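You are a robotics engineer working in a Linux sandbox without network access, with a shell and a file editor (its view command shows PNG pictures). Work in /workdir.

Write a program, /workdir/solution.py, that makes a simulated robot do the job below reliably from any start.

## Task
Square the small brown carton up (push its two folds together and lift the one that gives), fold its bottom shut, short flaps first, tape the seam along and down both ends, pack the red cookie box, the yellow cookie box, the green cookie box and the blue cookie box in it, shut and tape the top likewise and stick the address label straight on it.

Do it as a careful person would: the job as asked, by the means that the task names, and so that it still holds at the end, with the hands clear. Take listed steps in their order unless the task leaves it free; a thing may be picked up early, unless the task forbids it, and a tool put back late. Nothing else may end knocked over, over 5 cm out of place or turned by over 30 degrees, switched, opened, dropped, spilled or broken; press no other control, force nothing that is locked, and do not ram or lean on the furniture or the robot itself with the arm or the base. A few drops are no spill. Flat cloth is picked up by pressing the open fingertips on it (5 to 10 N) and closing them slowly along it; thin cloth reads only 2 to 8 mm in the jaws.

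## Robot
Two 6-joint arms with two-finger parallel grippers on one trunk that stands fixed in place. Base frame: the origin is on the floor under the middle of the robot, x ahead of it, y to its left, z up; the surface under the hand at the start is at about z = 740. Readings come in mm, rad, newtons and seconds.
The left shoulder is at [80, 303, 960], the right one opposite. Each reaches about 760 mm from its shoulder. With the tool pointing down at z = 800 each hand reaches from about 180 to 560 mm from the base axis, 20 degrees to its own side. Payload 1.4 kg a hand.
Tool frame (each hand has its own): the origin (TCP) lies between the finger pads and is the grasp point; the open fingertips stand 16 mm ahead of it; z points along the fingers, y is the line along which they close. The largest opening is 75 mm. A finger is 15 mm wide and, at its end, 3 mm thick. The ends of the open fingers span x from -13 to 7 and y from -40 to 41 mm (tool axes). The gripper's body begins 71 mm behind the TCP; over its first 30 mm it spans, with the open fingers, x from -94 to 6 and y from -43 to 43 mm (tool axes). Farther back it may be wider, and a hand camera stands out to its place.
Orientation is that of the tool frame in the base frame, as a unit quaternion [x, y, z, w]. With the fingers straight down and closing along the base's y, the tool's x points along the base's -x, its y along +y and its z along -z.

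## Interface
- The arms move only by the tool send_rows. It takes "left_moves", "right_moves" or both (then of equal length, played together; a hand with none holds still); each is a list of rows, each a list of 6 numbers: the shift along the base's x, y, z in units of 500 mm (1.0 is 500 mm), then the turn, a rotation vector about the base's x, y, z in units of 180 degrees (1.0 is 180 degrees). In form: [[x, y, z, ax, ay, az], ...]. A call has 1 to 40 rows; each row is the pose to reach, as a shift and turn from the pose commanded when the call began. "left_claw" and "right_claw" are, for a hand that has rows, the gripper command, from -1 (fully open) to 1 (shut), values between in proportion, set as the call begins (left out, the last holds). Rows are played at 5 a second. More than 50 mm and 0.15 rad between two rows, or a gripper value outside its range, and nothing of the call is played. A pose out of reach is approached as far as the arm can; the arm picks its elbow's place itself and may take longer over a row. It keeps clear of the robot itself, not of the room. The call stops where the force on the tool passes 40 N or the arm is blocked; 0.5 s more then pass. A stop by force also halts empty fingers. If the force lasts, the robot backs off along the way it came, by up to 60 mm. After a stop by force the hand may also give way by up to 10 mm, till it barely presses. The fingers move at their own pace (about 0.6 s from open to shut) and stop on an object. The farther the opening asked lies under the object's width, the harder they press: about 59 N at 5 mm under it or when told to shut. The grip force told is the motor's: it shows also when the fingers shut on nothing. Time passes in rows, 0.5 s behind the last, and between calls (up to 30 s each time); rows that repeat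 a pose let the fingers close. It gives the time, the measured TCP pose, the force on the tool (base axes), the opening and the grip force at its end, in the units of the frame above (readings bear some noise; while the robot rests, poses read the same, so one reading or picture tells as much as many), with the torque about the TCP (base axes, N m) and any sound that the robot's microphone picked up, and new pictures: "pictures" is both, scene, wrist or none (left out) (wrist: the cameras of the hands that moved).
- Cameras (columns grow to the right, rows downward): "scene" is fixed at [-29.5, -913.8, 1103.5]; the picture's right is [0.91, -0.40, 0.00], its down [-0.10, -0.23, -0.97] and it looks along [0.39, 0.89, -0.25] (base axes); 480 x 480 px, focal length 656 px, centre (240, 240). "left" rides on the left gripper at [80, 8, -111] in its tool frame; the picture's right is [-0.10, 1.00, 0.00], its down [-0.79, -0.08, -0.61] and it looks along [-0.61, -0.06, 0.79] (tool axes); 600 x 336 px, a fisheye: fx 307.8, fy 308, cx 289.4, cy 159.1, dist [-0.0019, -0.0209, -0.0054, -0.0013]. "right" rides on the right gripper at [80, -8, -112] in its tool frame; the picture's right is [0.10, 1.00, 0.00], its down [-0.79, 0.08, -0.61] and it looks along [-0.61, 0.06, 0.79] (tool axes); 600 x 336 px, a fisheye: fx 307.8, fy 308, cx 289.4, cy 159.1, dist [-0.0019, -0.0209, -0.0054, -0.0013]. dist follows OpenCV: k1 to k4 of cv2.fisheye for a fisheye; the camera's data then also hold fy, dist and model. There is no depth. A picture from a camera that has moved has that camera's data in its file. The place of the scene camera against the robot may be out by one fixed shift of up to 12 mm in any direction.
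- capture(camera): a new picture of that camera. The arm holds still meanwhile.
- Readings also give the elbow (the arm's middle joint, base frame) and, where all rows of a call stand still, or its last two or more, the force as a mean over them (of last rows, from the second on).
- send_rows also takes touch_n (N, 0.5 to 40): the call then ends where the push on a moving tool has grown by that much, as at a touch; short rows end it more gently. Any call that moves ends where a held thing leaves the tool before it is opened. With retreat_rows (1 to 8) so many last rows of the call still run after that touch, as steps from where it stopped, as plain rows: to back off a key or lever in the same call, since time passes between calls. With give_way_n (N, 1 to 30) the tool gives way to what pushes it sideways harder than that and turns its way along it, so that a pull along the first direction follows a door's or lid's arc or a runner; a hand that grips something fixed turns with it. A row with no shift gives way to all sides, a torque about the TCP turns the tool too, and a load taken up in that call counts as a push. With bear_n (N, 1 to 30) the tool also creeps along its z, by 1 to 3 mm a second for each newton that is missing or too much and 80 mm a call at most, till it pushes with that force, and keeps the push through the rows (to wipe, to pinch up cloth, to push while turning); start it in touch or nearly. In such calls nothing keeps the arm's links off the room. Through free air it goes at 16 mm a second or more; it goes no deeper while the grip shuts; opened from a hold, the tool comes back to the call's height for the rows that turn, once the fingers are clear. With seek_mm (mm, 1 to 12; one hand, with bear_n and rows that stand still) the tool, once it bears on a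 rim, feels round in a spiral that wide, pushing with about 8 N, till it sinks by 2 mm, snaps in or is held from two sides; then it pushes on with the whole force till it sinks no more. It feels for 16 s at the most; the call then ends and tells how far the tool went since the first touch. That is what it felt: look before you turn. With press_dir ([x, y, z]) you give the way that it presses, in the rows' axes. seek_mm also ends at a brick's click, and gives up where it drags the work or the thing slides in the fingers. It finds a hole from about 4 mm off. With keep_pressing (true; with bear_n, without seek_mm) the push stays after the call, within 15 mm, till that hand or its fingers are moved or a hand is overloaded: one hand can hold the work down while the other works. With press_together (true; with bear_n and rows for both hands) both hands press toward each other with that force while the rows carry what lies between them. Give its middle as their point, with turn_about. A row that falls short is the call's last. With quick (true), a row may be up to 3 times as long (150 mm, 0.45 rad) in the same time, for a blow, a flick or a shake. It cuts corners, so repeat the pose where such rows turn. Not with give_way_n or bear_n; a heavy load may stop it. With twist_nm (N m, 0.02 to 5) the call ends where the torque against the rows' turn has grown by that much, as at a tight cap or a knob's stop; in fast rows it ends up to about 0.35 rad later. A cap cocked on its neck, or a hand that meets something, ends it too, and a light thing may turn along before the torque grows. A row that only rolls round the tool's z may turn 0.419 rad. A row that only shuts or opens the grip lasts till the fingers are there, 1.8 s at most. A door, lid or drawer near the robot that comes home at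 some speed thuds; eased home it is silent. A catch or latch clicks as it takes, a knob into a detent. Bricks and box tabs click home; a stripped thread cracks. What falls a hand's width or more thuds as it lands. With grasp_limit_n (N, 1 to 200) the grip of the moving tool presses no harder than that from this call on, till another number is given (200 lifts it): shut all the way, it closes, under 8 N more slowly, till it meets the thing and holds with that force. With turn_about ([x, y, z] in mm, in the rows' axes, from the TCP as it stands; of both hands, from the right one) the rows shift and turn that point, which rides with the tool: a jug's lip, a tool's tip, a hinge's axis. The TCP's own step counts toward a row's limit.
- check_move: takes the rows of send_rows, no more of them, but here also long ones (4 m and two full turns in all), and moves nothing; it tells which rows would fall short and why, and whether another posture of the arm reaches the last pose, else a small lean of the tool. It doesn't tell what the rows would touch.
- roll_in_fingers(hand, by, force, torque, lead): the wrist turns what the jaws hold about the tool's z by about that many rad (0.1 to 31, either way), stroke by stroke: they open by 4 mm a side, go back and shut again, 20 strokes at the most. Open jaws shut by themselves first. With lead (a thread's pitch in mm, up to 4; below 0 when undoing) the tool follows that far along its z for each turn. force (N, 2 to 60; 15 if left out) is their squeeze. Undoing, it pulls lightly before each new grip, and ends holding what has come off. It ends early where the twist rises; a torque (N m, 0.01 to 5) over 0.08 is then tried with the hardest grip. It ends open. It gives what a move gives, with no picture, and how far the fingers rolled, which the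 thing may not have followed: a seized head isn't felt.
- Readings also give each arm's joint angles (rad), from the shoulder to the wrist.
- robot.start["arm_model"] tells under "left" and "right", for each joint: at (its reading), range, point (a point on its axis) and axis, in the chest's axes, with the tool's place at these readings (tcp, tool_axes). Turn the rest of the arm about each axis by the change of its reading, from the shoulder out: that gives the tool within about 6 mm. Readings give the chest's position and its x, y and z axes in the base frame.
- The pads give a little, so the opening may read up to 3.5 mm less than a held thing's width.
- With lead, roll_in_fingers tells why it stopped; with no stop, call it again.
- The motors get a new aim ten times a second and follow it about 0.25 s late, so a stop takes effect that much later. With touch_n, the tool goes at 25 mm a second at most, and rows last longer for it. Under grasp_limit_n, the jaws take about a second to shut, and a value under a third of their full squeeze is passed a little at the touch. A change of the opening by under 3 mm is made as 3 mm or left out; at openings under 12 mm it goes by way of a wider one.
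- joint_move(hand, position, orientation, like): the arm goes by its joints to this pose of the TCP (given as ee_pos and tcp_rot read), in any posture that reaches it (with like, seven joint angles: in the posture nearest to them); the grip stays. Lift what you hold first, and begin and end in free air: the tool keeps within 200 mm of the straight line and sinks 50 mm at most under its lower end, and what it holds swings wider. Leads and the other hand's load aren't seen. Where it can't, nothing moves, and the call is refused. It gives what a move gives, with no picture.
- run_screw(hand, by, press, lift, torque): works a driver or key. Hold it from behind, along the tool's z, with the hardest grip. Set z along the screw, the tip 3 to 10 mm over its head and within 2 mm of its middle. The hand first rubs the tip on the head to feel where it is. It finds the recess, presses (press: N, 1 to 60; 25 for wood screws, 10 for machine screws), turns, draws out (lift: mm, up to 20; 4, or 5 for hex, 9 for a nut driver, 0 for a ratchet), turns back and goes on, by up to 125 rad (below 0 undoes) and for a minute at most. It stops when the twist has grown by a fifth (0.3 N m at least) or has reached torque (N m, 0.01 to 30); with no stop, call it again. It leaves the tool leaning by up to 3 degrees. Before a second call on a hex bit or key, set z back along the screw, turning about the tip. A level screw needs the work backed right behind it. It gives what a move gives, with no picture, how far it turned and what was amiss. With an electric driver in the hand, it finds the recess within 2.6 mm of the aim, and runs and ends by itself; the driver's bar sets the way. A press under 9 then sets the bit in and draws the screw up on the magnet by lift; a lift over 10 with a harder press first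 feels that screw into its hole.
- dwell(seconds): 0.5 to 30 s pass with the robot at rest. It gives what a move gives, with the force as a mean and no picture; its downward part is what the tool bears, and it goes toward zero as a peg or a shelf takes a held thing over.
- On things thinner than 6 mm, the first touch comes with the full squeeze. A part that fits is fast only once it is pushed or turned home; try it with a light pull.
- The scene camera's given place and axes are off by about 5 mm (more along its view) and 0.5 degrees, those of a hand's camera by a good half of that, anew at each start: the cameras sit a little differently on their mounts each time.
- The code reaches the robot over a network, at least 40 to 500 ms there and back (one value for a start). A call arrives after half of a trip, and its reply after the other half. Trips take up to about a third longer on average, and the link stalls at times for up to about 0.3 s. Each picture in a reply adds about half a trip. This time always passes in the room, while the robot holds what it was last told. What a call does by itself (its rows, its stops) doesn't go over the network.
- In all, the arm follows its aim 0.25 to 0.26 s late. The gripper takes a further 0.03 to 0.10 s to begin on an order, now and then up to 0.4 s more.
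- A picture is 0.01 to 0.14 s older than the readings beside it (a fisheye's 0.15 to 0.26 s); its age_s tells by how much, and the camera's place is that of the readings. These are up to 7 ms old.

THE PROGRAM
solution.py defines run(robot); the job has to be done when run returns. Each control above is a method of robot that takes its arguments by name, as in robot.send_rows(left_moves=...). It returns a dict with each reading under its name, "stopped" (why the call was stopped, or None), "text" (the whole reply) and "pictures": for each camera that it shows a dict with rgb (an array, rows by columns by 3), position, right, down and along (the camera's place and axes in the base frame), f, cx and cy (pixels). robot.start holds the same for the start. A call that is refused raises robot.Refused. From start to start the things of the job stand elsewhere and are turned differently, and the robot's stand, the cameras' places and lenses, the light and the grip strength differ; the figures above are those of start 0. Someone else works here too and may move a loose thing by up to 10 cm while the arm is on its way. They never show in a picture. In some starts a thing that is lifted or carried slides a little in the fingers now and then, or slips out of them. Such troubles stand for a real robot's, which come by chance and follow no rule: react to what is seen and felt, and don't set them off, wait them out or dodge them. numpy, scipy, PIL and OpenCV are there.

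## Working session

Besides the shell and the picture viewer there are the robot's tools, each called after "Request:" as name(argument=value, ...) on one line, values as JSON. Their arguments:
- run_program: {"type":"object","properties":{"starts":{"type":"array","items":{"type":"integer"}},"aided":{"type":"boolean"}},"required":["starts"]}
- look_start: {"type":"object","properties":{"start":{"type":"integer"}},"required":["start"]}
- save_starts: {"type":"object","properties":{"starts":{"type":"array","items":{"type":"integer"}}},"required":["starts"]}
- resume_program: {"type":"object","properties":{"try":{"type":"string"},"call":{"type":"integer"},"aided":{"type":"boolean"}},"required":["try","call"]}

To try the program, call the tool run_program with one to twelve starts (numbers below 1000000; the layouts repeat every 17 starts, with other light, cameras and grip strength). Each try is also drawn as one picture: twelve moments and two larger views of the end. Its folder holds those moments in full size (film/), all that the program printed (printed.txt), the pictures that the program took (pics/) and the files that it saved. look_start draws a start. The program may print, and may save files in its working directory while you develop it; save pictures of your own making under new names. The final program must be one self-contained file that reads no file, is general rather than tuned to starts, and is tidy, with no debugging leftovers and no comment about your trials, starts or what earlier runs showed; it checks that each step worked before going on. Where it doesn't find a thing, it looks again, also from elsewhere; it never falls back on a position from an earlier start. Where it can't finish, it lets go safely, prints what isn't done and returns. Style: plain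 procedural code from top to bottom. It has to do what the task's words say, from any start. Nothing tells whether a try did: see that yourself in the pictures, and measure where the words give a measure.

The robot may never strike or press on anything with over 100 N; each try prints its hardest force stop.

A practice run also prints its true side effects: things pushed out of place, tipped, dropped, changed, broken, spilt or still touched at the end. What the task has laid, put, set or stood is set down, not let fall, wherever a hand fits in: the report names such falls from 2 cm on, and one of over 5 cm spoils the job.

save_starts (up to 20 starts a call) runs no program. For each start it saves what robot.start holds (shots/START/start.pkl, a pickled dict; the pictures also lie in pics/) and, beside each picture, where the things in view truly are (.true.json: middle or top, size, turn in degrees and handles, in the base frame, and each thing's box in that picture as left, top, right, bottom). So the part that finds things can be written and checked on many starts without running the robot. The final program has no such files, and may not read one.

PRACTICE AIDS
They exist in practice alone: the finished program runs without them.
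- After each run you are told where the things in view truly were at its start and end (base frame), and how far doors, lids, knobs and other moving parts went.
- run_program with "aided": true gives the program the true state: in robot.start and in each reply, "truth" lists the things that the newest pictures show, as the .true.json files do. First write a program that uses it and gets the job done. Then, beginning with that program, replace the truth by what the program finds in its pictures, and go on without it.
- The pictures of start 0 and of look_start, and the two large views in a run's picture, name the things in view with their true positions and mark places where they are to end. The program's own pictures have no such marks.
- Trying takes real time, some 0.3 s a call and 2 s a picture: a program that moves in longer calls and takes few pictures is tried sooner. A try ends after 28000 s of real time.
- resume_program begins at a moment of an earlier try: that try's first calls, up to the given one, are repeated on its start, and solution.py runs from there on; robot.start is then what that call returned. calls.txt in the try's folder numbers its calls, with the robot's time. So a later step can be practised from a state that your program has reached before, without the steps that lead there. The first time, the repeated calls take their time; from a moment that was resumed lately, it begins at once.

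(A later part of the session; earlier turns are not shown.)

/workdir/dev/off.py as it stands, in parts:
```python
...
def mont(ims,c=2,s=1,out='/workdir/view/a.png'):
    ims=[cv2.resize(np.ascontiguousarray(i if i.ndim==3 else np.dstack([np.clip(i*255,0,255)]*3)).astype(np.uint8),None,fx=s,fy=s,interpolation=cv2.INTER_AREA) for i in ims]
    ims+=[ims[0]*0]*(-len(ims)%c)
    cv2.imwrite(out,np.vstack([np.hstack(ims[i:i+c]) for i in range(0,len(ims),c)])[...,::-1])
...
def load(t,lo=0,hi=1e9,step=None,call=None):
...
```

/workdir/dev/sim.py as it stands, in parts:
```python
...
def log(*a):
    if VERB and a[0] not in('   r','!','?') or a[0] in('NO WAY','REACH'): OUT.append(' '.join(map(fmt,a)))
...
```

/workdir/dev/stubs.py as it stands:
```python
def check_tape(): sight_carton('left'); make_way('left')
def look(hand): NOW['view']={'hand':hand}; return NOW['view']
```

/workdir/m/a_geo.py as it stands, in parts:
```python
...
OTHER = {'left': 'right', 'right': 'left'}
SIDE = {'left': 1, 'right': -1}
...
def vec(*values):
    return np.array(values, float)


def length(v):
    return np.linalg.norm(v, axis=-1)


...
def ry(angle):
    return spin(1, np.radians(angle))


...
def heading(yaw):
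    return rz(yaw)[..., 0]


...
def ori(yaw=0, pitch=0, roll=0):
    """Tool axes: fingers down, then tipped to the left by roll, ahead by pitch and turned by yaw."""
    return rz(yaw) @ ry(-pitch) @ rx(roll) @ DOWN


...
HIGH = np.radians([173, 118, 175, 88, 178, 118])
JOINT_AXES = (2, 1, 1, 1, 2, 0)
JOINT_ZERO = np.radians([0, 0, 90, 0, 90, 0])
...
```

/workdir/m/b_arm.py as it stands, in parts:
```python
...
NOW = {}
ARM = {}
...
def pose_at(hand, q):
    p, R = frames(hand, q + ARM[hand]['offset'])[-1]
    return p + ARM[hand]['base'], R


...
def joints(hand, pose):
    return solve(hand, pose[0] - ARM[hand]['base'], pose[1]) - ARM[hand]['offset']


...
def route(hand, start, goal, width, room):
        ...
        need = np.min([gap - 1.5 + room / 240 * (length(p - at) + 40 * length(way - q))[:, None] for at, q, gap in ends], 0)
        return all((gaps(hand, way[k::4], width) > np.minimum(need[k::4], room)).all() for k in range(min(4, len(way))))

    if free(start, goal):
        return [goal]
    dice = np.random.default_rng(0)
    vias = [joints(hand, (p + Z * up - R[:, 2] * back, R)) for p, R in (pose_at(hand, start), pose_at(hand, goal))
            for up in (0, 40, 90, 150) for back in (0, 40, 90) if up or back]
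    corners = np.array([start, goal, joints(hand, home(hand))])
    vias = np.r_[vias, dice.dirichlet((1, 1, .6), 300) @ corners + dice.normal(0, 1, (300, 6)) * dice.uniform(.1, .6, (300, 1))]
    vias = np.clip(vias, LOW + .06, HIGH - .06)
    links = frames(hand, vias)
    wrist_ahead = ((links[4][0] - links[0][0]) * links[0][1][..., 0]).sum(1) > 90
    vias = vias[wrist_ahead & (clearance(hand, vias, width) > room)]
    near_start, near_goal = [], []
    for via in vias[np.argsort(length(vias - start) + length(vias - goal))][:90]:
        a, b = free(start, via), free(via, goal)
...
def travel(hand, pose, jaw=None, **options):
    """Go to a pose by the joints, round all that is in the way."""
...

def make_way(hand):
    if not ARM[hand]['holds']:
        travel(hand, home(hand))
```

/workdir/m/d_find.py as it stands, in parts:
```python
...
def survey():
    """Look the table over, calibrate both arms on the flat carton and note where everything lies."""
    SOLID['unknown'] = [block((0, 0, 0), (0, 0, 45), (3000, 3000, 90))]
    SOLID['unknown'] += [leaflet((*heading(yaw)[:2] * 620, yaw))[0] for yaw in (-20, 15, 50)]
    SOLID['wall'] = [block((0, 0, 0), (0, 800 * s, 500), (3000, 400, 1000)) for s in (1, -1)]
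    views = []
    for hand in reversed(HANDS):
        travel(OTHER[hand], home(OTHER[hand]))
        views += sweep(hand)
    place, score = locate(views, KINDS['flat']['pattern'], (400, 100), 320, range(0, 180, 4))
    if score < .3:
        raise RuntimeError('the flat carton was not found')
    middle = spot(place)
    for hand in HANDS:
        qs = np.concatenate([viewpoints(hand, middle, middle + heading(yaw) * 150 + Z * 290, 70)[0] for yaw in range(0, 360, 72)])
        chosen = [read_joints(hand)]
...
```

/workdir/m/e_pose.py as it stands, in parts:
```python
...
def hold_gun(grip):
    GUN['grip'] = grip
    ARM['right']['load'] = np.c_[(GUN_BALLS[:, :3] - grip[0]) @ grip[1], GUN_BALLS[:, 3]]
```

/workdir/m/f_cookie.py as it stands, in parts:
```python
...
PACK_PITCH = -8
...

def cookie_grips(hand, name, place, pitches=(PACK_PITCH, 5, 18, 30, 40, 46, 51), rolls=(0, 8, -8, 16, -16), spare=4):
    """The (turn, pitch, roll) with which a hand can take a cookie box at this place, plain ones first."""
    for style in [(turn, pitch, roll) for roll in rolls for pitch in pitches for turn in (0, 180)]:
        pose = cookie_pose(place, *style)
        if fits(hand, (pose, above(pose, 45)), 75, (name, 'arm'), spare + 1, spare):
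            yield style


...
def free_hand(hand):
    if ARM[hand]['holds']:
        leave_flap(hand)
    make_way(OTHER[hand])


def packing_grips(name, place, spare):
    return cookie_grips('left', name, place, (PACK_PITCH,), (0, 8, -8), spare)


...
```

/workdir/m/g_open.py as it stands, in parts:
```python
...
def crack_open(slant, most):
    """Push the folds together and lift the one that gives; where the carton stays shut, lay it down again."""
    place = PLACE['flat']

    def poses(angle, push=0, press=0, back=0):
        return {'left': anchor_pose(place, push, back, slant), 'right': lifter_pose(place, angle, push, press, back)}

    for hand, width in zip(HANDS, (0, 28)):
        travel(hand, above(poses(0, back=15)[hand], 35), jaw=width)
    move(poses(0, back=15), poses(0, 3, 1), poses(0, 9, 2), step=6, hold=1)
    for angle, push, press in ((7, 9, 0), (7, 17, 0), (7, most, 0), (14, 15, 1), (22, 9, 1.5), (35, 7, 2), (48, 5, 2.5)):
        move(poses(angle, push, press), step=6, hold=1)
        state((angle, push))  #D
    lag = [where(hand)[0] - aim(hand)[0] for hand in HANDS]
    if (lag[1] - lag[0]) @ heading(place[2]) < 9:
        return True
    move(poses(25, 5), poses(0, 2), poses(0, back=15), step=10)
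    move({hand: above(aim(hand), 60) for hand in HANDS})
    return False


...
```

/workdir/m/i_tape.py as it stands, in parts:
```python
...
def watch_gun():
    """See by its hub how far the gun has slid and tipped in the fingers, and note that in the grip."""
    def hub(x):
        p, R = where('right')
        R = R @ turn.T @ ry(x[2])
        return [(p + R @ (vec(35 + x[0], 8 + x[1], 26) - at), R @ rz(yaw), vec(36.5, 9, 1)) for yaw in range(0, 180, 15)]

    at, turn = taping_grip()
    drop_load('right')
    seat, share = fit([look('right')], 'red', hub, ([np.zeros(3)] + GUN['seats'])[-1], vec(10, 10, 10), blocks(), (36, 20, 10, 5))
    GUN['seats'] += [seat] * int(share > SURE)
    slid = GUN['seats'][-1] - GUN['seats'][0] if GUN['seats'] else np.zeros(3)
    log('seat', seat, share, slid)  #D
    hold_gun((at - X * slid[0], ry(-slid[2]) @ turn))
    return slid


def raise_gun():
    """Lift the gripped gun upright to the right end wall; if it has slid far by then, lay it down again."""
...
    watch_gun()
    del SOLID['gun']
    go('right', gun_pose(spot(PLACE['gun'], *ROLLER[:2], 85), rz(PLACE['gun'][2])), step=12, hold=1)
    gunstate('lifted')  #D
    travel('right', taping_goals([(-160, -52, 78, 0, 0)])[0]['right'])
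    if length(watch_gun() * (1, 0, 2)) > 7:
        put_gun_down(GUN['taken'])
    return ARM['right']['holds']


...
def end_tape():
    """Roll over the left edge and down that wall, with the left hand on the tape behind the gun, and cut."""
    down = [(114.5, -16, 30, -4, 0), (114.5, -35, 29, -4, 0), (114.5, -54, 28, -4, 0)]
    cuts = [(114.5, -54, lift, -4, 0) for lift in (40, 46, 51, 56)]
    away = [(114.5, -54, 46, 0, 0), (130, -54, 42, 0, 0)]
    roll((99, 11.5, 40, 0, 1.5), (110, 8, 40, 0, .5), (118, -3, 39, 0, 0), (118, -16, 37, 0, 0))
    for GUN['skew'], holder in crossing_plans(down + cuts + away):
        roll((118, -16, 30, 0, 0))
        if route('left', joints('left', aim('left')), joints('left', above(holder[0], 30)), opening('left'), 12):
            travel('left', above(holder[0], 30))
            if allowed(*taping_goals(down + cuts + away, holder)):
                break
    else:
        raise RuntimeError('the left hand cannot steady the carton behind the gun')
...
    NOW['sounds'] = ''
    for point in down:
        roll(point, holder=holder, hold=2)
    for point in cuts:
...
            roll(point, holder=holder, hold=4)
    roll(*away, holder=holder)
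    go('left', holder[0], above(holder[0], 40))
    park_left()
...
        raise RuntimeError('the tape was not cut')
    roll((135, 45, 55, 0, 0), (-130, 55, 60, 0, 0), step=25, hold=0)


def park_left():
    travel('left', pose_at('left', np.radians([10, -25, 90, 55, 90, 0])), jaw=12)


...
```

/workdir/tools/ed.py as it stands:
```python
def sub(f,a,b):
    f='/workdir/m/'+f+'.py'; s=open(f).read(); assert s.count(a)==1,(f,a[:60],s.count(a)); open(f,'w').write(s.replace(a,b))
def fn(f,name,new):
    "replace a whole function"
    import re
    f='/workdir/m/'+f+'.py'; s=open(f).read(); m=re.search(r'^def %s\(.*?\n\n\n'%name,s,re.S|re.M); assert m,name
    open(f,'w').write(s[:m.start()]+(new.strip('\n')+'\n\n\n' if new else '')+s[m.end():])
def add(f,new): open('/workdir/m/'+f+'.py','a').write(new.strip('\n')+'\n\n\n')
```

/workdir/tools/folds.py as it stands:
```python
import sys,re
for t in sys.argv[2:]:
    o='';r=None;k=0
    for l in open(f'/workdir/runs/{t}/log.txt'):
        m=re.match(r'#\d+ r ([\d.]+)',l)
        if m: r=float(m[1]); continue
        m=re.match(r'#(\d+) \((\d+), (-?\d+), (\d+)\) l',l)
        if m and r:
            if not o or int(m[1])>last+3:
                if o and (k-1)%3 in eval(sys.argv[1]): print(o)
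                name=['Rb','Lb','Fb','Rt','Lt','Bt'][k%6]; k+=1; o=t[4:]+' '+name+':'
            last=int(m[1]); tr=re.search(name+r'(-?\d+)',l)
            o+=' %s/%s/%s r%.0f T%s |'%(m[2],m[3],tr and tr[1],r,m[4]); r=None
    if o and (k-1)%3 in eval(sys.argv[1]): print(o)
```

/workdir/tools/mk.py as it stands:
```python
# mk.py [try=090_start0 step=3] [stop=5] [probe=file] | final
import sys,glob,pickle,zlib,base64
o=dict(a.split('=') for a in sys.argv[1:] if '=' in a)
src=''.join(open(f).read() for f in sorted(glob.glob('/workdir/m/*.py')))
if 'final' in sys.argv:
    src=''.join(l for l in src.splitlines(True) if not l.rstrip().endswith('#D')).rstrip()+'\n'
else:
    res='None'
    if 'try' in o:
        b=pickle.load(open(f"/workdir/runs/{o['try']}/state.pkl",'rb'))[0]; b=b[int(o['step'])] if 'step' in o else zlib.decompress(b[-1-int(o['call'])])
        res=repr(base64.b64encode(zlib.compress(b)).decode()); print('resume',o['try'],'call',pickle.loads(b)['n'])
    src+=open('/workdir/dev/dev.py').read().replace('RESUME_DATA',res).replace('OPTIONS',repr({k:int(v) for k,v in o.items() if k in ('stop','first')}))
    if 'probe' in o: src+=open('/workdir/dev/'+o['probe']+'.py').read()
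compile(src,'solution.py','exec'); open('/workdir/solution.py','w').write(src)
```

```bash
cd /workdir && cat > /tmp/a.py <<'EOF'
exec(open('tools/ed.py').read())
fn('b_arm','home','')
fn('b_arm','make_way','''
def make_way(hand, jaw=None):
    if not ARM[hand]['holds']:
        travel(hand, pose_at(hand, PARKED), jaw)
''')
sub('b_arm',"joints(hand, home(hand))","joints(hand, (vec(300, 300 * SIDE[hand], 1010), ori(0, 15)))")
sub('a_geo',"JOINT_AXES =","PARKED = np.radians([10, -25, 90, 55, 90, 0])\nJOINT_AXES =")
fn('i_tape','park_left','')
import glob
for f in glob.glob('m/*.py'):
    s=open(f).read().replace("park_left()","make_way('left', 12)").replace("travel(hand, home(hand))","make_way(hand)").replace("travel(OTHER[hand], home(OTHER[hand]))","make_way(OTHER[hand])"); open(f,'w').write(s)
sub('g_open',"@ heading(place[2]) < 9:","@ heading(place[2]) < 6:")
sub('f_cookie',"rolls=(0, 8, -8, 16, -16)","rolls=(0, 8, -8)")
sub('f_cookie',"(PACK_PITCH,), (0, 8, -8), spare)","(PACK_PITCH,), spare=spare)")
sub('i_tape','''    log('seat', seat, share, slid)  #D
    hold_gun((at - X * slid[0], ry(-slid[2]) @ turn))
    return slid
''','''    log('seat', seat, share, slid)  #D
    far = length(slid * (1, 0, 2))
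    hold_gun((at - X * slid[0], ry(-slid[2]) @ turn) if far > 4.5 else (at, turn))
    return far
''')
sub('i_tape',"if length(watch_gun() * (1, 0, 2)) > 7:","if watch_gun() > 7:")
EOF
python3 /tmp/a.py; grep -n "home(" m/*.py; cat >> dev/off.py <<'EOF'
def home(h): return pose_at(h,PARKED)
EOF
python3 dev/sim.py "[0,1,3,4,5,6,7,8,9,10,11,12,13,14,15,16]" "[0]"; python3 tools/mk.py try=124_start10 step=5
```

```text
0.0 ok n342 18s | 
1.0 ok n343 20s | 
3.0 ok n352 19s | grasp_gun r label=1
4.0 ok n351 19s | 
5.0 ok n351 19s | roll r trunk=0
6.0 ok n352 20s | 
7.0 ok n343 18s | 
8.0 ok n354 19s | 
9.0 ok n343 19s | 
10.0 ok n343 19s | 
11.0 ok n352 19s | 
12.0 ok n344 18s | take_cookie l J3=-1; turn_over* r gun=0; turn_over r gun=0
13.0 ok n355 22s | 
14.0 ok n360 23s | 
15.0 ok n349 19s | turn_over* r gun=0; turn_over r gun=0
16.0 ok n359 20s | turn_over r gun=-1; turn_over r gun=-3
resume 124_start10 call 189
```

Request:
resume_program(try="124_start10", call=189, aided=true)

```text
start 10: the program ran to its end; ended at 907 s after 272 calls; force stops 0; side effects: tape gun is still touched; picture: runs/125_start10/film.png
truly, at the start (base frame, mm): small brown carton middle [260.0, 84.0, 741.0], turned -86.0 degrees; red cookie box middle [291.0, 331.0, 759.0], turned -126.0 degrees; small brown carton inside top [216.0, 81.0, 818.0], turned -86.0 degrees; yellow cookie box middle [413.0, 270.0, 759.0], turned 12.0 degrees; green cookie box middle [478.0, 423.0, 759.0], turned 8.0 degrees; blue cookie box middle [320.0, 503.0, 759.0], turned -155.0 degrees; address label middle [465.0, -407.0, 815.0], turned -97.0 degrees; small brown carton back wall middle [271.0, -65.0, 750.0], turned to 178.0 degrees (shut 90.0, open 0.0); small brown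 carton left wall middle [259.0, 110.0, 748.0], turned to 2.0 degrees (shut 90.0, open 0.0); small brown carton back top flap middle [359.0, -59.0, 750.0], turned to 0.0 degrees (shut 90.0, open 0.0); small brown carton back bottom flap middle [183.0, -71.0, 750.0], turned to 0.0 degrees (shut 90.0, open 0.0); small brown carton front top flap middle [348.0, 91.0, 741.0], turned to 0.0 degrees (shut 90.0, open 0.0); small brown carton left top flap middle [343.0, 116.0, 748.0], turned to 0.0 degrees (shut 90.0, open 0.0); small brown carton front bottom flap middle [173.0, 78.0, 741.0], turned to 0.0 degrees (shut 90.0, open 0.0); small brown carton left bottom flap middle [174.0, 103.0, 748.0], turned to 0.0 degrees (shut 90.0, open 0.0); red tape gun middle [339.0, -252.0, 769.0], turned 4.0 degrees
truly, at the end (base frame, mm): small brown carton middle [481.0, -10.0, 791.0], turned -87.0 degrees; address label middle [465.0, -407.0, 815.0], turned -97.0 degrees; red tape gun middle [413.0, -118.0, 1054.0], turned -82.0 degrees; small brown carton right top flap middle [408.0, -80.0, 838.0], turned to 90.0 degrees (shut 90.0, open 0.0); small brown carton back top flap middle [367.0, -22.0, 841.0], turned to 90.3 degrees (shut 90.0, open 0.0); small brown carton front top flap middle [443.0, -12.0, 841.0], turned to 90.0 degrees (shut 90.0, open 0.0); small brown carton left top flap middle [403.0, 47.0, 838.0], turned to 90.0 degrees (shut 90.0, open 0.0); small brown carton right wall middle [411.0, -118.0, 791.0], turned to 88.1 degrees (shut 90.0, open 0.0); small brown carton back wall middle [329.0, -24.0, 791.0], turned to 91.9 degrees (shut 90.0, open 0.0); small brown carton left wall middle [399.0, 85.0, 791.0], turned to 88.1 degrees (shut 90.0, open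 0.0); carton leaflet middle [635.0, -11.0, 873.0], turned -84.0 degrees
truly, parts that move: small brown carton back wall turns from 90 (shut) to 0 (open) degrees: 178 at the start, 45 to 178 on the way, 91.9 at the end; small brown carton left wall turns from 90 (shut) to 0 (open) degrees: 2 at the start, 2 to 135 on the way, 88.1 at the end; small brown carton back top flap turns from 90 (shut) to 0 (open) degrees: 0 at the start, -2.9 to 90.3 on the way, 90.3 at the end; small brown carton back bottom flap turns from 90 (shut) to 0 (open) degrees: 0 at the start, -6.9 to 90.1 on the way, 90 at the end; small brown carton front top flap turns from 90 (shut) to 0 (open) degrees: 0 at the start, -4.9 to 90 on the way, 90 at the end; small brown carton left top flap turns from 90 (shut) to 0 (open) degrees: 0 at the start, 0 to 134.3 on the way, 90 at the end; small brown carton front bottom flap turns from 90 (shut) to 0 (open) degrees: 0 at the start, 0 to 90.3 on the way, 90 at the end; small brown carton left bottom flap turns from 90 (shut) to 0 (open) degrees: 0 at the start, 0 to 152.2 on the way, 89.7 at the end
FAIL 12 # 461 the tape does not lie on the seam
```

```bash
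cd /workdir; tools/s 125_start10; python3 tools/folds.py "[0,1,2]" 125_start10 | cut -c1-250; grep seat runs/125_start10/log.txt | sed -E 's/.*\] [0-9.]+ \[/[/' | tr '\n' ' '; tools/end 125_start10
```

```text
#189 =5; #208 =6; #258 =7; #262 =8; #275 =9; #335 =10; #405 =11; #415 =12; #461 FAIL the tape does not lie on the seam ['tape_seam', 'check_tape'];

start10 Rb: 10/13/None r51 T190 | 32/23/None r51 T190 | 42/36/None r52 T225 | 55/54/None r52 T249 | 73/75/None r53 T251 | 90/93/None r48 T245 |
start10 Lb: 10/15/None r53 T190 | 34/30/None r54 T190 | 49/46/None r57 T206 | 65/64/None r55 T217 | 83/82/None r54 T220 | 90/90/None r52 T222 |
start10 Fb: 10/17/None r53 T290 | 36/24/None r48 T290 | 43/36/None r50 T336 | 55/55/None r50 T365 | 74/77/None r50 T366 | 90/92/None r47 T352 |
[0. 0. 0.] [-1.3 -0.2 0.4] [-1.5 0.1 0.7] [-1.2 -0.1 0.6] [-1.5 0.2 0.4] [-1.8 1. 0.6] [-2.2 1.6 1.5] [-2. 1.8 1.5] [-2.3 1.1 1.4] [-2.3 1.2 0.8] [-1.7 1.1 0.4] [-1. 0.8 0.4] [-0.8 0.5 0.4] [-0.8 0.5 -0.1] [-0.7 0.6 0.5] [-0.7 0.8 0.9] [-0.9 0.3 0.9] [-0.6 0.1 0.4] [-0.7 0.1 0.4] [-0.2 0.1 0.5] [-0.7 -0.2 0.2] [-1.8 0.4 1.3] [0. 0. 0.] [0. 0. 0.] [0. 0. 0.] [0. 0. 0.] [0. 0. 0.] [0. 0. 0.] [0. 0. 0.] [0. 0. 0.] [0. 0. 0.] [0. 0. 0.] [0. 0. 0.] [0. 0. 0.] [0. 0. 0.] [0. 0. 0.] [0. 0. 0.] [0. 0. 0.] [0. 0. 0.] [0. 0. 0.] [0. 0. 0.] [0. 0. 0.] 
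```

```bash
cd /workdir
W=140 N=70 tools/l 125_start10 405 470 | awk 'NR<9 || !/seat/' | cut -c1-125; grep " tape " runs/125_start10/log.txt | grep -v ==
```

```text
#405 carton [406.3 -17.1 -86.8 1.2] 0.84 miss [1.3 0.4 -0.2]
#405 == 11 taking the tape gun again t 807 cpu 18
#407 gun [317.3 -373.7 71.4] 0.98 miss [-1.7 -0.7 0.4]
#409 gun [321.1 -370.2 70.6] 0.79 miss [2.1 2.8 -0.4]
#412 seat [1.4 -0.6 1.2] 0.25 [0. 0. 0.]
#413 lifted rol [-237 1 -18] e-180 ln90 y-9 g [-4 0 -1] F [0 -1 -4] c [405 -18] -87 Ft87
#415 seat [0.3 -1.2 1.2] 0.25 [0. 0. 0.]
#415 == 12 taping the top t 831 cpu 20
#417 (-145, -52, 78, 0, 0) rol [-146 -5 -48] e78 ln-1 y0 g [-8 2 -2] F [0 -2 -4] c [405 -18] -87 Ft87
#419 (-130, -52, 78, 0, 0) rol [-132 -3 -50] e78 ln-1 y-0 g [-8 2 -2] F [0 -1 -5] c [405 -18] -87 Ft87
#420 !  heard: rip
#421 (-114.5, -52, 78, 4.5, 0) rol [-110 -2 -49] e79 ln-1 y1 g [-6 4 -2] F [0 -6 -4] c [405 -18] -87 Ft87
#423 (-114.5, -32, 71, 4.5, 0) rol [-111 -1 -32] e72 ln-1 y1 g [-7 4 -2] F [0 -4 -4] c [405 -18] -87 Ft87
#424 !  heard: rip
#425 (-114.5, -13, 63, 4.5, 0) rol [-112 -1 -15] e64 ln-1 y1 g [-5 4 -2] F [0 -6 -3] c [405 -18] -87 Ft87
#427 (-90, 11, 56, 0, 0) rol [-95 1 8] e56 ln-0 y1 g [-6 4 -2] F [0 -2 -4] c [405 -17] -87
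#428 !  heard: rip
#429 (-55, 11.5, 56, 0, 6) rol [-63 6 0] e56 ln1 y-1 g [-5 3 -3] F [-1 -2 -1] c [405 -17] -87
#433 (-10, 11.5, 50, 0, 6) rol [-10 0 1] e51 ln1 y-0 g [-4 3 -3] F [0 -2 0] c [405 -16] -87
#434 !  heard: snap
#435 (40, 11.5, 45, 0, 6) rol [38 -3 2] e46 ln0 y0 g [-4 2 -4] F [-1 -3 0] c [405 -16] -87
#436 !  heard: rip
#437 (88, 11.5, 40, 0, 6) rol [84 -4 3] e41 ln0 y-0 g [-3 1 -4] F [0 -3 0] c [405 -16] -87
#439 (118, -16, 37, 0, 0) rol [118 -2 -12] e38 ln-0 y0 g [-2 0 -4] F [-1 -4 -4] c [405 -16] -87
#439 plans [(12, 0), (10, 2), (9, -2), (8, 0), (8, 0)]
#441 (118, -16, 30, 0, 0) rol [115 0 -13] e31 ln-0 y0 g [-2 -1 -5] F [-1 -5 -4] c [405 -16] -87
#443 ? every row is in reach
#445 !  heard: rip
#446 (114.5, -16, 30, -4, 0) rol [109 0 -17] e30 ln0 y-0 g [-5 -2 -2] F [1 6 -3] c [405 -16] -87
#447 !  heard: rip
#448 (114.5, -35, 29, -4, 0) rol [109 -1 -33] e29 ln-0 y-0 g [-5 -1 -2] F [-2 0 -3] c [405 -16] -87
#449 !  heard: rip
#450 (114.5, -54, 28, -4, 0) rol [109 -1 -53] e28 ln-0 y-0 g [-5 -1 -3] F [-2 -1 -2] c [405 -16] -87
#451 !  heard: snap, rip
#452 (114.5, -54, 40, -4, 0) rol [110 -1 -61] e39 ln-0 y1 g [-5 -2 -2] F [0 6 -5] c [405 -16] -87
#454 (130, -54, 42, 0, 0) rol [127 0 -50] e43 ln-0 y-0 g [-2 0 -5] F [-1 -3 -4] c [405 -16] -87
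#457 !  heard: snap
#458 (-130, 55, 60, 0, 0) rol [-132 -5 54] e61 ln-1 y0 g [-6 -1 0] F [1 4 -5] c [405 -16] -87
#460 carton [404.4 -20.9 -86.1 1.3] 0.91 miss [-0.6 -4.4 0.5]
#460 tape 0.49 0.42
#461 FAIL the tape does not lie on the seam ['tape_seam', 'check_tape']
#257 tape 0.79 0.41
#460 tape 0.49 0.42
#461 FAIL the tape does not lie on the seam ['tape_seam', 'check_tape']
```

```bash
cd /workdir && cat > /tmp/a.py <<'EOF'
exec(open('/workdir/dev/off.py').read())
v=load('125_start10',409,415)+load('125_start10',459,462); print([(x['n'],x['hand']) for x in v])
v=v[:2]+v[-2:]
mont([x['rgb'] for x in v],2,.8)
EOF
tools/o
```

```text
[(409, 'right'), (412, 'right'), (415, 'right'), (460, 'left')]
```

View /workdir/view/a.png

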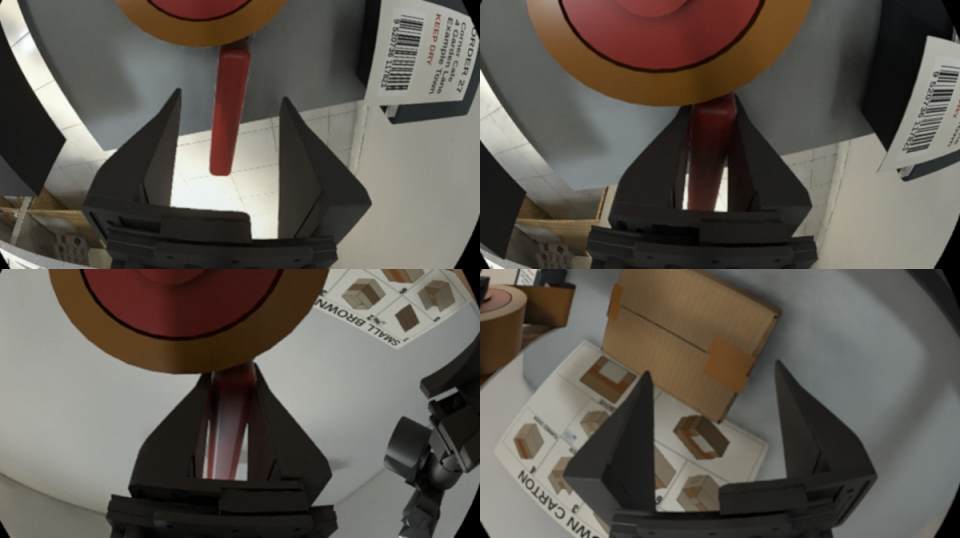

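```bash
cd /workdir; ls; wc -l m/*.py; cat m/i_tape.py
```

```text
dev
m
pics
runs
shots
solution.py
src
start0
tools
view
  203 m/a_geo.py
  258 m/b_arm.py
  215 m/c_eye.py
  201 m/d_find.py
   57 m/e_pose.py
  156 m/f_cookie.py
  156 m/g_open.py
  176 m/h_flaps.py
  290 m/i_tape.py
   86 m/j_pack.py
   95 m/k_label.py
   32 m/z_run.py
 1925 total
# ---------------------------------------------------------------- taping

def on_gun(place, grip):
    """Pose of the hand that has this grip on the lying gun."""
    return spot(place, *grip[0][:2], 29), rz(place[2]) @ grip[1]


def taping_grip():
    return vec(-40, -18, 0), ori(180, 12 if CARTON['rim'] > 150 else 4)


def grip_fits(place, grip, spare):
    pose = on_gun(place, grip)
    return fits('right', (pose, above(pose, 55)), 60, ('gun',), spare, spare)


def lying_gun(place):
    return carried((spot(place, up=29), rz(place[2])), GUN_BALLS)


def gun_room(place, zone=()):
    """Distance of the lying gun from all other things, from the boxes of a zone and from the table's edge."""
    balls = lying_gun(place)
    found = [(box_distance(balls[:, :3], box) - balls[:, 3]).min() for box in around('gun') + list(zone)]
    return min(found + [on_table(vec(*spot(place, u, n)[:2], 0)) + 20 for u, n in ((-20, 0), (120, -40))])


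def gun_places(near, zone=()):
    """Free places at which the right hand can grip the gun for taping, those near a place first."""
    places = np.random.default_rng(0).uniform((200, -620, -180), (600, -100, 180), (5000, 3))
    off = np.abs(wrap(places[:, 2] - yaw_of((places[:, :2] - shoulder('right')[:2]).T)))
    places = places[(off > 60) & (off < 135)]
    for place in places[np.argsort(length(places[:, :2] - near[:2]) + np.abs(wrap(places[:, 2] - near[2])))]:
        if gun_room(place, zone) > 18 and grip_fits(place, taping_grip(), 9):
            yield place


def gun_drag(start, goal):
    """Poses in which the right hand drags the gun by its handle from start to goal; None if it cannot."""
    step = vec(*(goal - start)[:2], wrap(goal[2] - start[2]))
    way = [start + step * s for s in np.linspace(0, 1, 10)]
    if min(gun_room(place) for place in way[1:-1]) > min(12, gun_room(start) - 2, gun_room(goal) - 2):
        for pitch in (10, 0, 20, -10, 30, -20, 40):
            poses = [on_gun(place, (vec(pitch * .8 - 82, -18, 0), ori(0, pitch))) for place in way]
            if fits('right', poses + [above(poses[0], 55), above(poses[-1], 55)], 60, ('gun',), 6):
                return poses
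    return None


def grasp_gun(seat):
    """Shut the right hand on the gun's handle; False if the gun has moved or was missed."""
    before = PLACE['gun']
    travel('right', above(on_gun(before, seat), 55), jaw=60, hold=1)
    if not confirm('gun', [look('right')], before) or length((PLACE['gun'] - before)[:2]) > 20:
        return False
    pose = on_gun(PLACE['gun'], seat)
    go('right', above(pose, 35), pose, step=12, hold=1)
    if 17 < grip('right', 0) < 27:
        return True
    leave_gun()
    return False


def leave_gun():
    grip('right', 60)
    drop_load('right')
    go('right', above(aim('right'), 55))


def drag_gun(poses, goal):
    place = PLACE['gun']
    if grasp_gun(((poses[0][0] - spot(place, up=29)) @ rz(place[2]), rz(-place[2]) @ poses[0][1])):
        go('right', *[pushing('right', above(pose, 2), (pose[0], 2 * Z)) for pose in poses], step=15, turn=5, hold=2)
        put('gun', goal)
        leave_gun()
        log('dragged gun', goal, truth('gun'))  #D


def watch_gun():
    """See by its hub how far the gun has slid and tipped in the fingers, and note that in the grip."""
    def hub(x):
        p, R = where('right')
        R = R @ turn.T @ ry(x[2])
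        return [(p + R @ (vec(35 + x[0], 8 + x[1], 26) - at), R @ rz(yaw), vec(36.5, 9, 1)) for yaw in range(0, 180, 15)]

    at, turn = taping_grip()
    drop_load('right')
    seat, share = fit([look('right')], 'red', hub, ([np.zeros(3)] + GUN['seats'])[-1], vec(10, 10, 10), blocks(), (36, 20, 10, 5))
    GUN['seats'] += [seat] * int(share > SURE)
    slid = GUN['seats'][-1] - GUN['seats'][0] if GUN['seats'] else np.zeros(3)
    log('seat', seat, share, slid)  #D
    far = length(slid * (1, 0, 2))
    hold_gun((at - X * slid[0], ry(-slid[2]) @ turn) if far > 4.5 else (at, turn))
    return far


def raise_gun():
    """Lift the gripped gun upright to the right end wall; if it has slid far by then, lay it down again."""
    GUN.update(taken=PLACE['gun'], seats=[], lead=np.zeros(3), skew=0)
    watch_gun()
    del SOLID['gun']
    go('right', gun_pose(spot(PLACE['gun'], *ROLLER[:2], 85), rz(PLACE['gun'][2])), step=12, hold=1)
    gunstate('lifted')  #D
    travel('right', taping_goals([(-160, -52, 78, 0, 0)])[0]['right'])
    if watch_gun() > 7:
        put_gun_down(GUN['taken'])
    return ARM['right']['holds']


def take_gun():
    """Take the gun up with the taping grip, first turning it on the table so that the wrist can."""
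    for _ in range(8):
        place = sight('gun', hands=['right'])
        if not grip_fits(place, taping_grip(), 3):
            plan = next(((poses, goal) for goal in gun_places(place) for poses in [gun_drag(place, goal)] if poses), None)
            if plan is None:
                break
            drag_gun(*plan)
        elif grasp_gun(taping_grip()) and raise_gun():
            return
    raise RuntimeError('the tape gun could not be taken')


def put_gun_down(place):
    hold_gun(GUN['grip'])
    roller = spot(place, *ROLLER[:2], 29)
    travel('right', gun_pose(roller + 56 * Z, rz(place[2])), hold=1)
    go('right', gun_pose(roller + 4 * Z, rz(place[2])), on_gun(place, GUN['grip']), step=8, hold=2)
    put('gun', place)
    leave_gun()
    log('gun down', place, truth('gun'))  #D


def park_gun():
    """Lay the gun down clear of where the carton is turned over, ready to be taken again."""
    drop_load('right')
    poses = [squeezing(TURNING_PLACE, *point)['right'] for point in ((105, 105, 140), (70, -75, 105), (88, -75, 124))]
    hand = np.concatenate([body('right', joints('right', pose), 0)[2] for pose in poses])
    put_gun_down(max(gun_places(GUN['taken'], [block((410, 0, 0), (0, 0, 0), (230, 270, 200))]), default=GUN['taken'],
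                     key=lambda place: min(ball_gap(hand, lying_gun(place)), 15) + min(gun_room(place), 40) / 4))


def return_gun():
    """Lay the gun down and drag it back to where it was found."""
    drop_load('right')
    home_place = GUN['home']
    goals = [home_place + (x, 0, yaw) for yaw in (0, -8, 8) for x in (0, 18, -18)]

    def drags(place):
        return ((poses, goal) for goal in goals for poses in [gun_drag(place, goal)] if poses)

    put_gun_down(next((place for place in gun_places(home_place) if any(drags(place))), GUN['taken']))
    for _ in range(5):
        place = sight('gun')
        if length((place - home_place)[:2]) < 32 and abs(wrap(place[2] - home_place[2])) < 18:
            return
        plan = next(drags(place), None)
        if plan is None:
            break
        drag_gun(*plan)
    raise RuntimeError('the tape gun could not be put back')


def taping_goals(path, holder=None):
    """Goals for points (along, height, lift, push, press) of the roller's way to the left, measured from the seam's middle.

    holder is the pose and the force with which the left hand keeps the carton still.
    """
    place = PLACE['carton']
    way = -heading(place[2])
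    goals = []
    for along, height, lift, push, press in path:
        roller = spot(place, *vec(-along, 0, CARTON['rim'] + 3 + height) + GUN['lead'])
        goals.append({'right': gun_pose(roller, gun_axes(place[2] + 180 + GUN['skew'], lift), push * way - press * Z)})
        if holder:
            goals[-1]['left'] = leaning('left', *holder, -.7 * push * way)
    return goals


def roll(*path, holder=None, step=5, hold=1):
    """Roll along a path and lead the gun by what it lags where it is free; gives how far along and how high it is."""
    move(*taping_goals(path, holder), step=step, hold=hold)
    watch_gun()
    along, height, _, push, press = path[-1]
    place, (p, R) = PLACE['carton'], where('right')
    felt = (p + R @ ((ROLLER - GUN['grip'][0]) @ GUN['grip'][1]) - spot(place, up=CARTON['rim'] + 3)) @ rz(place[2])
    GUN['lead'] = np.clip(GUN['lead'] + .7 * (vec(-along, 0, height) - felt) * (push == 0, 1, press == 0), -15, 15)
    gunstate(path[-1])  #D
    return -felt[0], felt[2]


def start_tape(lid):
    """Stick the tape's end to the right end wall and roll up and over the edge."""
    NOW['sounds'] = ''
    for along in (-145, -130):
        roll((along, -52, 78, 0, 0))
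    for push in (4.5, 5.5, 6.5):
        roll((-125, -52, 78, 0, 0), (-114.5, -52, 78, push, 0), holder=lid, hold=9)
        if 'rip' in NOW['sounds']:
            break
    for height, lift in ((-32, 71), (-13, 63)):
        roll((-114.5, height, lift, min(push, 5), 0), holder=lid)
    if 'rip' not in NOW['sounds']:
        raise RuntimeError('the tape did not take')
    for height in (11, 16, 21):
        if roll((-114.5, 0, 60, 1.5, 0), (-111, height, 58, 1, 0), (-90, height, 56, 0, 0), holder=lid)[0] > -101:
            return
    raise RuntimeError('the tape gun did not get over the edge')


def sent_balls(hand, pose):
    """Balls of an arm where the robot's own guard takes it to be at this pose."""
    return np.concatenate(body(hand, joints(hand, pose) + pose[2] - ARM[hand]['offset'])) - np.r_[ARM[hand]['base'], 0]


def crossing_plans(path):
    """Skews of the gun and holds on the seam behind it, those that leave most room between the crossed arms first."""
    holds = np.random.default_rng(0).uniform((10, -45, -25, 20, -15), (70, 10, 5, 38, 0), (200, 5))
    holds = [tip(spot(PLACE['carton'], along, across, CARTON['rim'] + 4), ori(*angles)) for along, across, *angles in holds]
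    holders = [(pose, 9) for pose in holds if min(slack('left', pose), slack('left', above(pose, 30))) > 3]
    plans = []
    for GUN['skew'] in range(-6, 7, 2):
        poses = [goal['right'] for goal in taping_goals(path)]
        if min(slack('right', (pose[0] + 7 * Y, pose[1])) for pose in poses) < 2:
            continue
        right = np.array([sent_balls('right', pose) for pose in poses])
        right[:, 5:10, 3] += 20
        for holder in holders:
            gap = ball_gap(sent_balls('left', leaning('left', *holder)), right).min()
            plans.append((min(gap, 20 + gap / 5) - 1.5 * abs(GUN['skew']), GUN['skew'], holder))
    GUN['skew'] = 0
    log('plans', [(round(p[0]), p[1]) for p in sorted(plans, key=lambda plan: -plan[0])[:30:6]])  #D
    return [plan[1:] for plan in sorted(plans, key=lambda plan: -plan[0])[:30:3]]


def end_tape():
    """Roll over the left edge and down that wall, with the left hand on the tape behind the gun, and cut."""
    down = [(114.5, -16, 30, -4, 0), (114.5, -35, 29, -4, 0), (114.5, -54, 28, -4, 0)]
    cuts = [(114.5, -54, lift, -4, 0) for lift in (40, 46, 51, 56)]
    away = [(114.5, -54, 46, 0, 0), (130, -54, 42, 0, 0)]
    roll((99, 11.5, 40, 0, 1.5), (110, 8, 40, 0, .5), (118, -3, 39, 0, 0), (118, -16, 37, 0, 0))
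    for GUN['skew'], holder in crossing_plans(down + cuts + away):
        roll((118, -16, 30, 0, 0))
        if route('left', joints('left', aim('left')), joints('left', above(holder[0], 30)), opening('left'), 12):
            travel('left', above(holder[0], 30))
            if allowed(*taping_goals(down + cuts + away, holder)):
                break
    else:
        raise RuntimeError('the left hand cannot steady the carton behind the gun')
    go('left', leaning('left', *holder), step=10, hold=1)
    NOW['sounds'] = ''
    for point in down:
        roll(point, holder=holder, hold=2)
    for point in cuts:
        if 'snap' not in NOW['sounds']:
            roll(point, holder=holder, hold=4)
    roll(*away, holder=holder)
    go('left', holder[0], above(holder[0], 40))
    make_way('left', 12)
    if 'snap' not in NOW['sounds']:
        raise RuntimeError('the tape was not cut')
    roll((135, 45, 55, 0, 0), (-130, 55, 60, 0, 0), step=25, hold=0)


def check_tape():
    """The tape is much more colourful than the card beside it."""
    place, view = sight_carton('left'), NOW['view']
    lines = [pixels(view, np.array([spot(place, u, s * n, CARTON['rim'] + 3) for u in range(-85, 86, 10) for s in (1, -1)]))
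             for n in (10, 50)]
    seam, card = (np.average(sample(view['saturation'], at), weights=sample(view['open'], at) + 1e-9) for at in lines)
    log('tape', seam, card)  #D
    make_way('left')
    if seam < 1.25 * card:
        raise RuntimeError('the tape does not lie on the seam')


def tape_seam():
    """Roll the tape up the right end wall, along the seam and down the left one, and cut it."""
    place, lid = PLACE['carton'], aim('left')
    start_tape((lid, 14))
    if roll((-88, 11.5, 56, 0, 6), (-55, 11.5, 56, 0, 6))[1] < -9:
        raise RuntimeError('the roller does not rest on the seam')
    go('left', lid, *[(lid[0] - heading(place[2]) * back + Z * up, lid[1]) for back, up in ((20, 30), (180, 60))])
    make_way('left', 12)
    for along, lift in ((-10, 50), (40, 45), (88, 40)):
        roll((along, 11.5, lift, 0, 6), step=8)
    end_tape()
    check_tape()
```

```bash
cd /workdir; cat m/z_run.py; cat tools/l; cat tools/s; ls tries 2>/dev/null | tail -30; nproc; free -g
```

```text
STEPS = [('finding the things', survey), ('laying the carton straight', lay_flat_straight),
         ('squaring the carton up', square_up), ('standing it bottom up', stand_on_its_top),
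         ('folding its bottom shut', fold_shut), ('taking the tape gun', take_gun), ('taping the bottom', tape_seam),
         ('laying the tape gun aside', park_gun), ('turning the carton over', turn_over), ('packing the cookie boxes', pack),
         ('folding the top shut', fold_shut), ('taking the tape gun again', take_gun), ('taping the top', tape_seam),
         ('putting the tape gun back', return_gun), ('sticking the label on', stick_label)]


def let_go(hand):
    """Set down what a hand carries, open it and draw it back."""
    if hand == 'right' and 'taken' in GUN and 'gun' not in SOLID and ARM[hand]['holds']:
        put_gun_down(GUN['taken'])
    elif len(ARM[hand]['load']):
        with suppress(RuntimeError):
            shift(hand, Z * (TABLE + 38 - aim(hand)[0][2]), touch_n=8)
    grip(hand, min(opening(hand) + 15, 75))
    drop_load(hand)
    go(hand, above(behind(aim(hand), 45), 25))


def run(robot):
    begin(robot)
    for number, (_, step) in enumerate(STEPS):
        try:
            step()
        except (RuntimeError, robot.Refused) as trouble:
            print(f'Stopped because {trouble}. Not done: ' + ', '.join(name for name, _ in STEPS[number:]) + '.')
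            for hand in HANDS:
                with suppress(RuntimeError, robot.Refused):
                    let_go(hand)
            return
    print('The carton is packed, taped and labelled.')
#!/bin/bash
# l TRY FROM [TO]: log lines of calls FROM..TO
awk -v a=${2:-0} -v b=${3:-9999} '{n=substr($1,2)+0} (substr($1,1,1)!="#"||(n>=a&&n<=b))' /workdir/runs/$1/log.txt | cut -c1-${W:-170} | head -${N:-50}
#!/bin/bash
# s TRY: steps, oddities and failures
grep -E '==|FAIL|!|weak|lag|Error|NO WAY|REACH|low slack (left|right) -' /workdir/runs/$1/log.txt | grep -v 'heard: \(rip\|snap\)' | sed -E 's/== ([0-9]+) .*/=\1/' | cut -c1-${W:-130} | tr '\n' ';' | sed 's/; *#/; #/g' | cut -c1-${N:-1800}; echo
2
               total        used        free      shared  buff/cache   available
Mem:               3           0           3           0           0           3
Swap:              0           0           0
```

```bash
cd /workdir; ls runs | tail -20; W=220 N=80 tools/l 125_start10 415 445
```

```text
119_start7
120_start10
120_start11
120_start12
120_start13
120_start14
120_start15
120_start16
120_start8
120_start9
121_start10
122_start8
123_start8
124_start1
124_start10
124_start16
124_start3
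124_start4
124_start6
125_start10
#415 seat [0.3 -1.2 1.2] 0.25 [0. 0. 0.]
#415 == 12 taping the top t 831 cpu 20
#417 seat [0.2 -1.3 1.2] 0.25 [0. 0. 0.]
#417 (-145, -52, 78, 0, 0) rol [-146 -5 -48] e78 ln-1 y0 g [-8 2 -2] F [0 -2 -4] c [405 -18] -87 Ft87
#419 seat [0.2 -1.1 1.2] 0.25 [0. 0. 0.]
#419 (-130, -52, 78, 0, 0) rol [-132 -3 -50] e78 ln-1 y-0 g [-8 2 -2] F [0 -1 -5] c [405 -18] -87 Ft87
#420 !  heard: rip
#421 seat [0.5 -0.8 0.9] 0.25 [0. 0. 0.]
#421 (-114.5, -52, 78, 4.5, 0) rol [-110 -2 -49] e79 ln-1 y1 g [-6 4 -2] F [0 -6 -4] c [405 -18] -87 Ft87
#423 seat [0.4 -0.7 0.8] 0.25 [0. 0. 0.]
#423 (-114.5, -32, 71, 4.5, 0) rol [-111 -1 -32] e72 ln-1 y1 g [-7 4 -2] F [0 -4 -4] c [405 -18] -87 Ft87
#424 !  heard: rip
#425 seat [0.7 -0.7 1.2] 0.25 [0. 0. 0.]
#425 (-114.5, -13, 63, 4.5, 0) rol [-112 -1 -15] e64 ln-1 y1 g [-5 4 -2] F [0 -6 -3] c [405 -18] -87 Ft87
#427 seat [0.4 -0.8 0.8] 0.25 [0. 0. 0.]
#427 (-90, 11, 56, 0, 0) rol [-95 1 8] e56 ln-0 y1 g [-6 4 -2] F [0 -2 -4] c [405 -17] -87
#428 !  heard: rip
#429 seat [0.3 -0.8 0.9] 0.25 [0. 0. 0.]
#429 (-55, 11.5, 56, 0, 6) rol [-63 6 0] e56 ln1 y-1 g [-5 3 -3] F [-1 -2 -1] c [405 -17] -87
#433 seat [1.1 -0.5 1.1] 0.25 [0. 0. 0.]
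#433 (-10, 11.5, 50, 0, 6) rol [-10 0 1] e51 ln1 y-0 g [-4 3 -3] F [0 -2 0] c [405 -16] -87
#434 !  heard: snap
#435 seat [0.9 -0.7 1.2] 0.25 [0. 0. 0.]
#435 (40, 11.5, 45, 0, 6) rol [38 -3 2] e46 ln0 y0 g [-4 2 -4] F [-1 -3 0] c [405 -16] -87
#436 !  heard: rip
#437 seat [0.5 -1.2 0.9] 0.25 [0. 0. 0.]
#437 (88, 11.5, 40, 0, 6) rol [84 -4 3] e41 ln0 y-0 g [-3 1 -4] F [0 -3 0] c [405 -16] -87
#439 seat [0.7 -0.3 1.1] 0.25 [0. 0. 0.]
#439 (118, -16, 37, 0, 0) rol [118 -2 -12] e38 ln-0 y0 g [-2 0 -4] F [-1 -4 -4] c [405 -16] -87
#439 plans [(12, 0), (10, 2), (9, -2), (8, 0), (8, 0)]
#441 seat [1.1 -0.6 1.2] 0.25 [0. 0. 0.]
#441 (118, -16, 30, 0, 0) rol [115 0 -13] e31 ln-0 y0 g [-2 -1 -5] F [-1 -5 -4] c [405 -16] -87
#443 ? every row is in reach
#445 !  heard: rip
```

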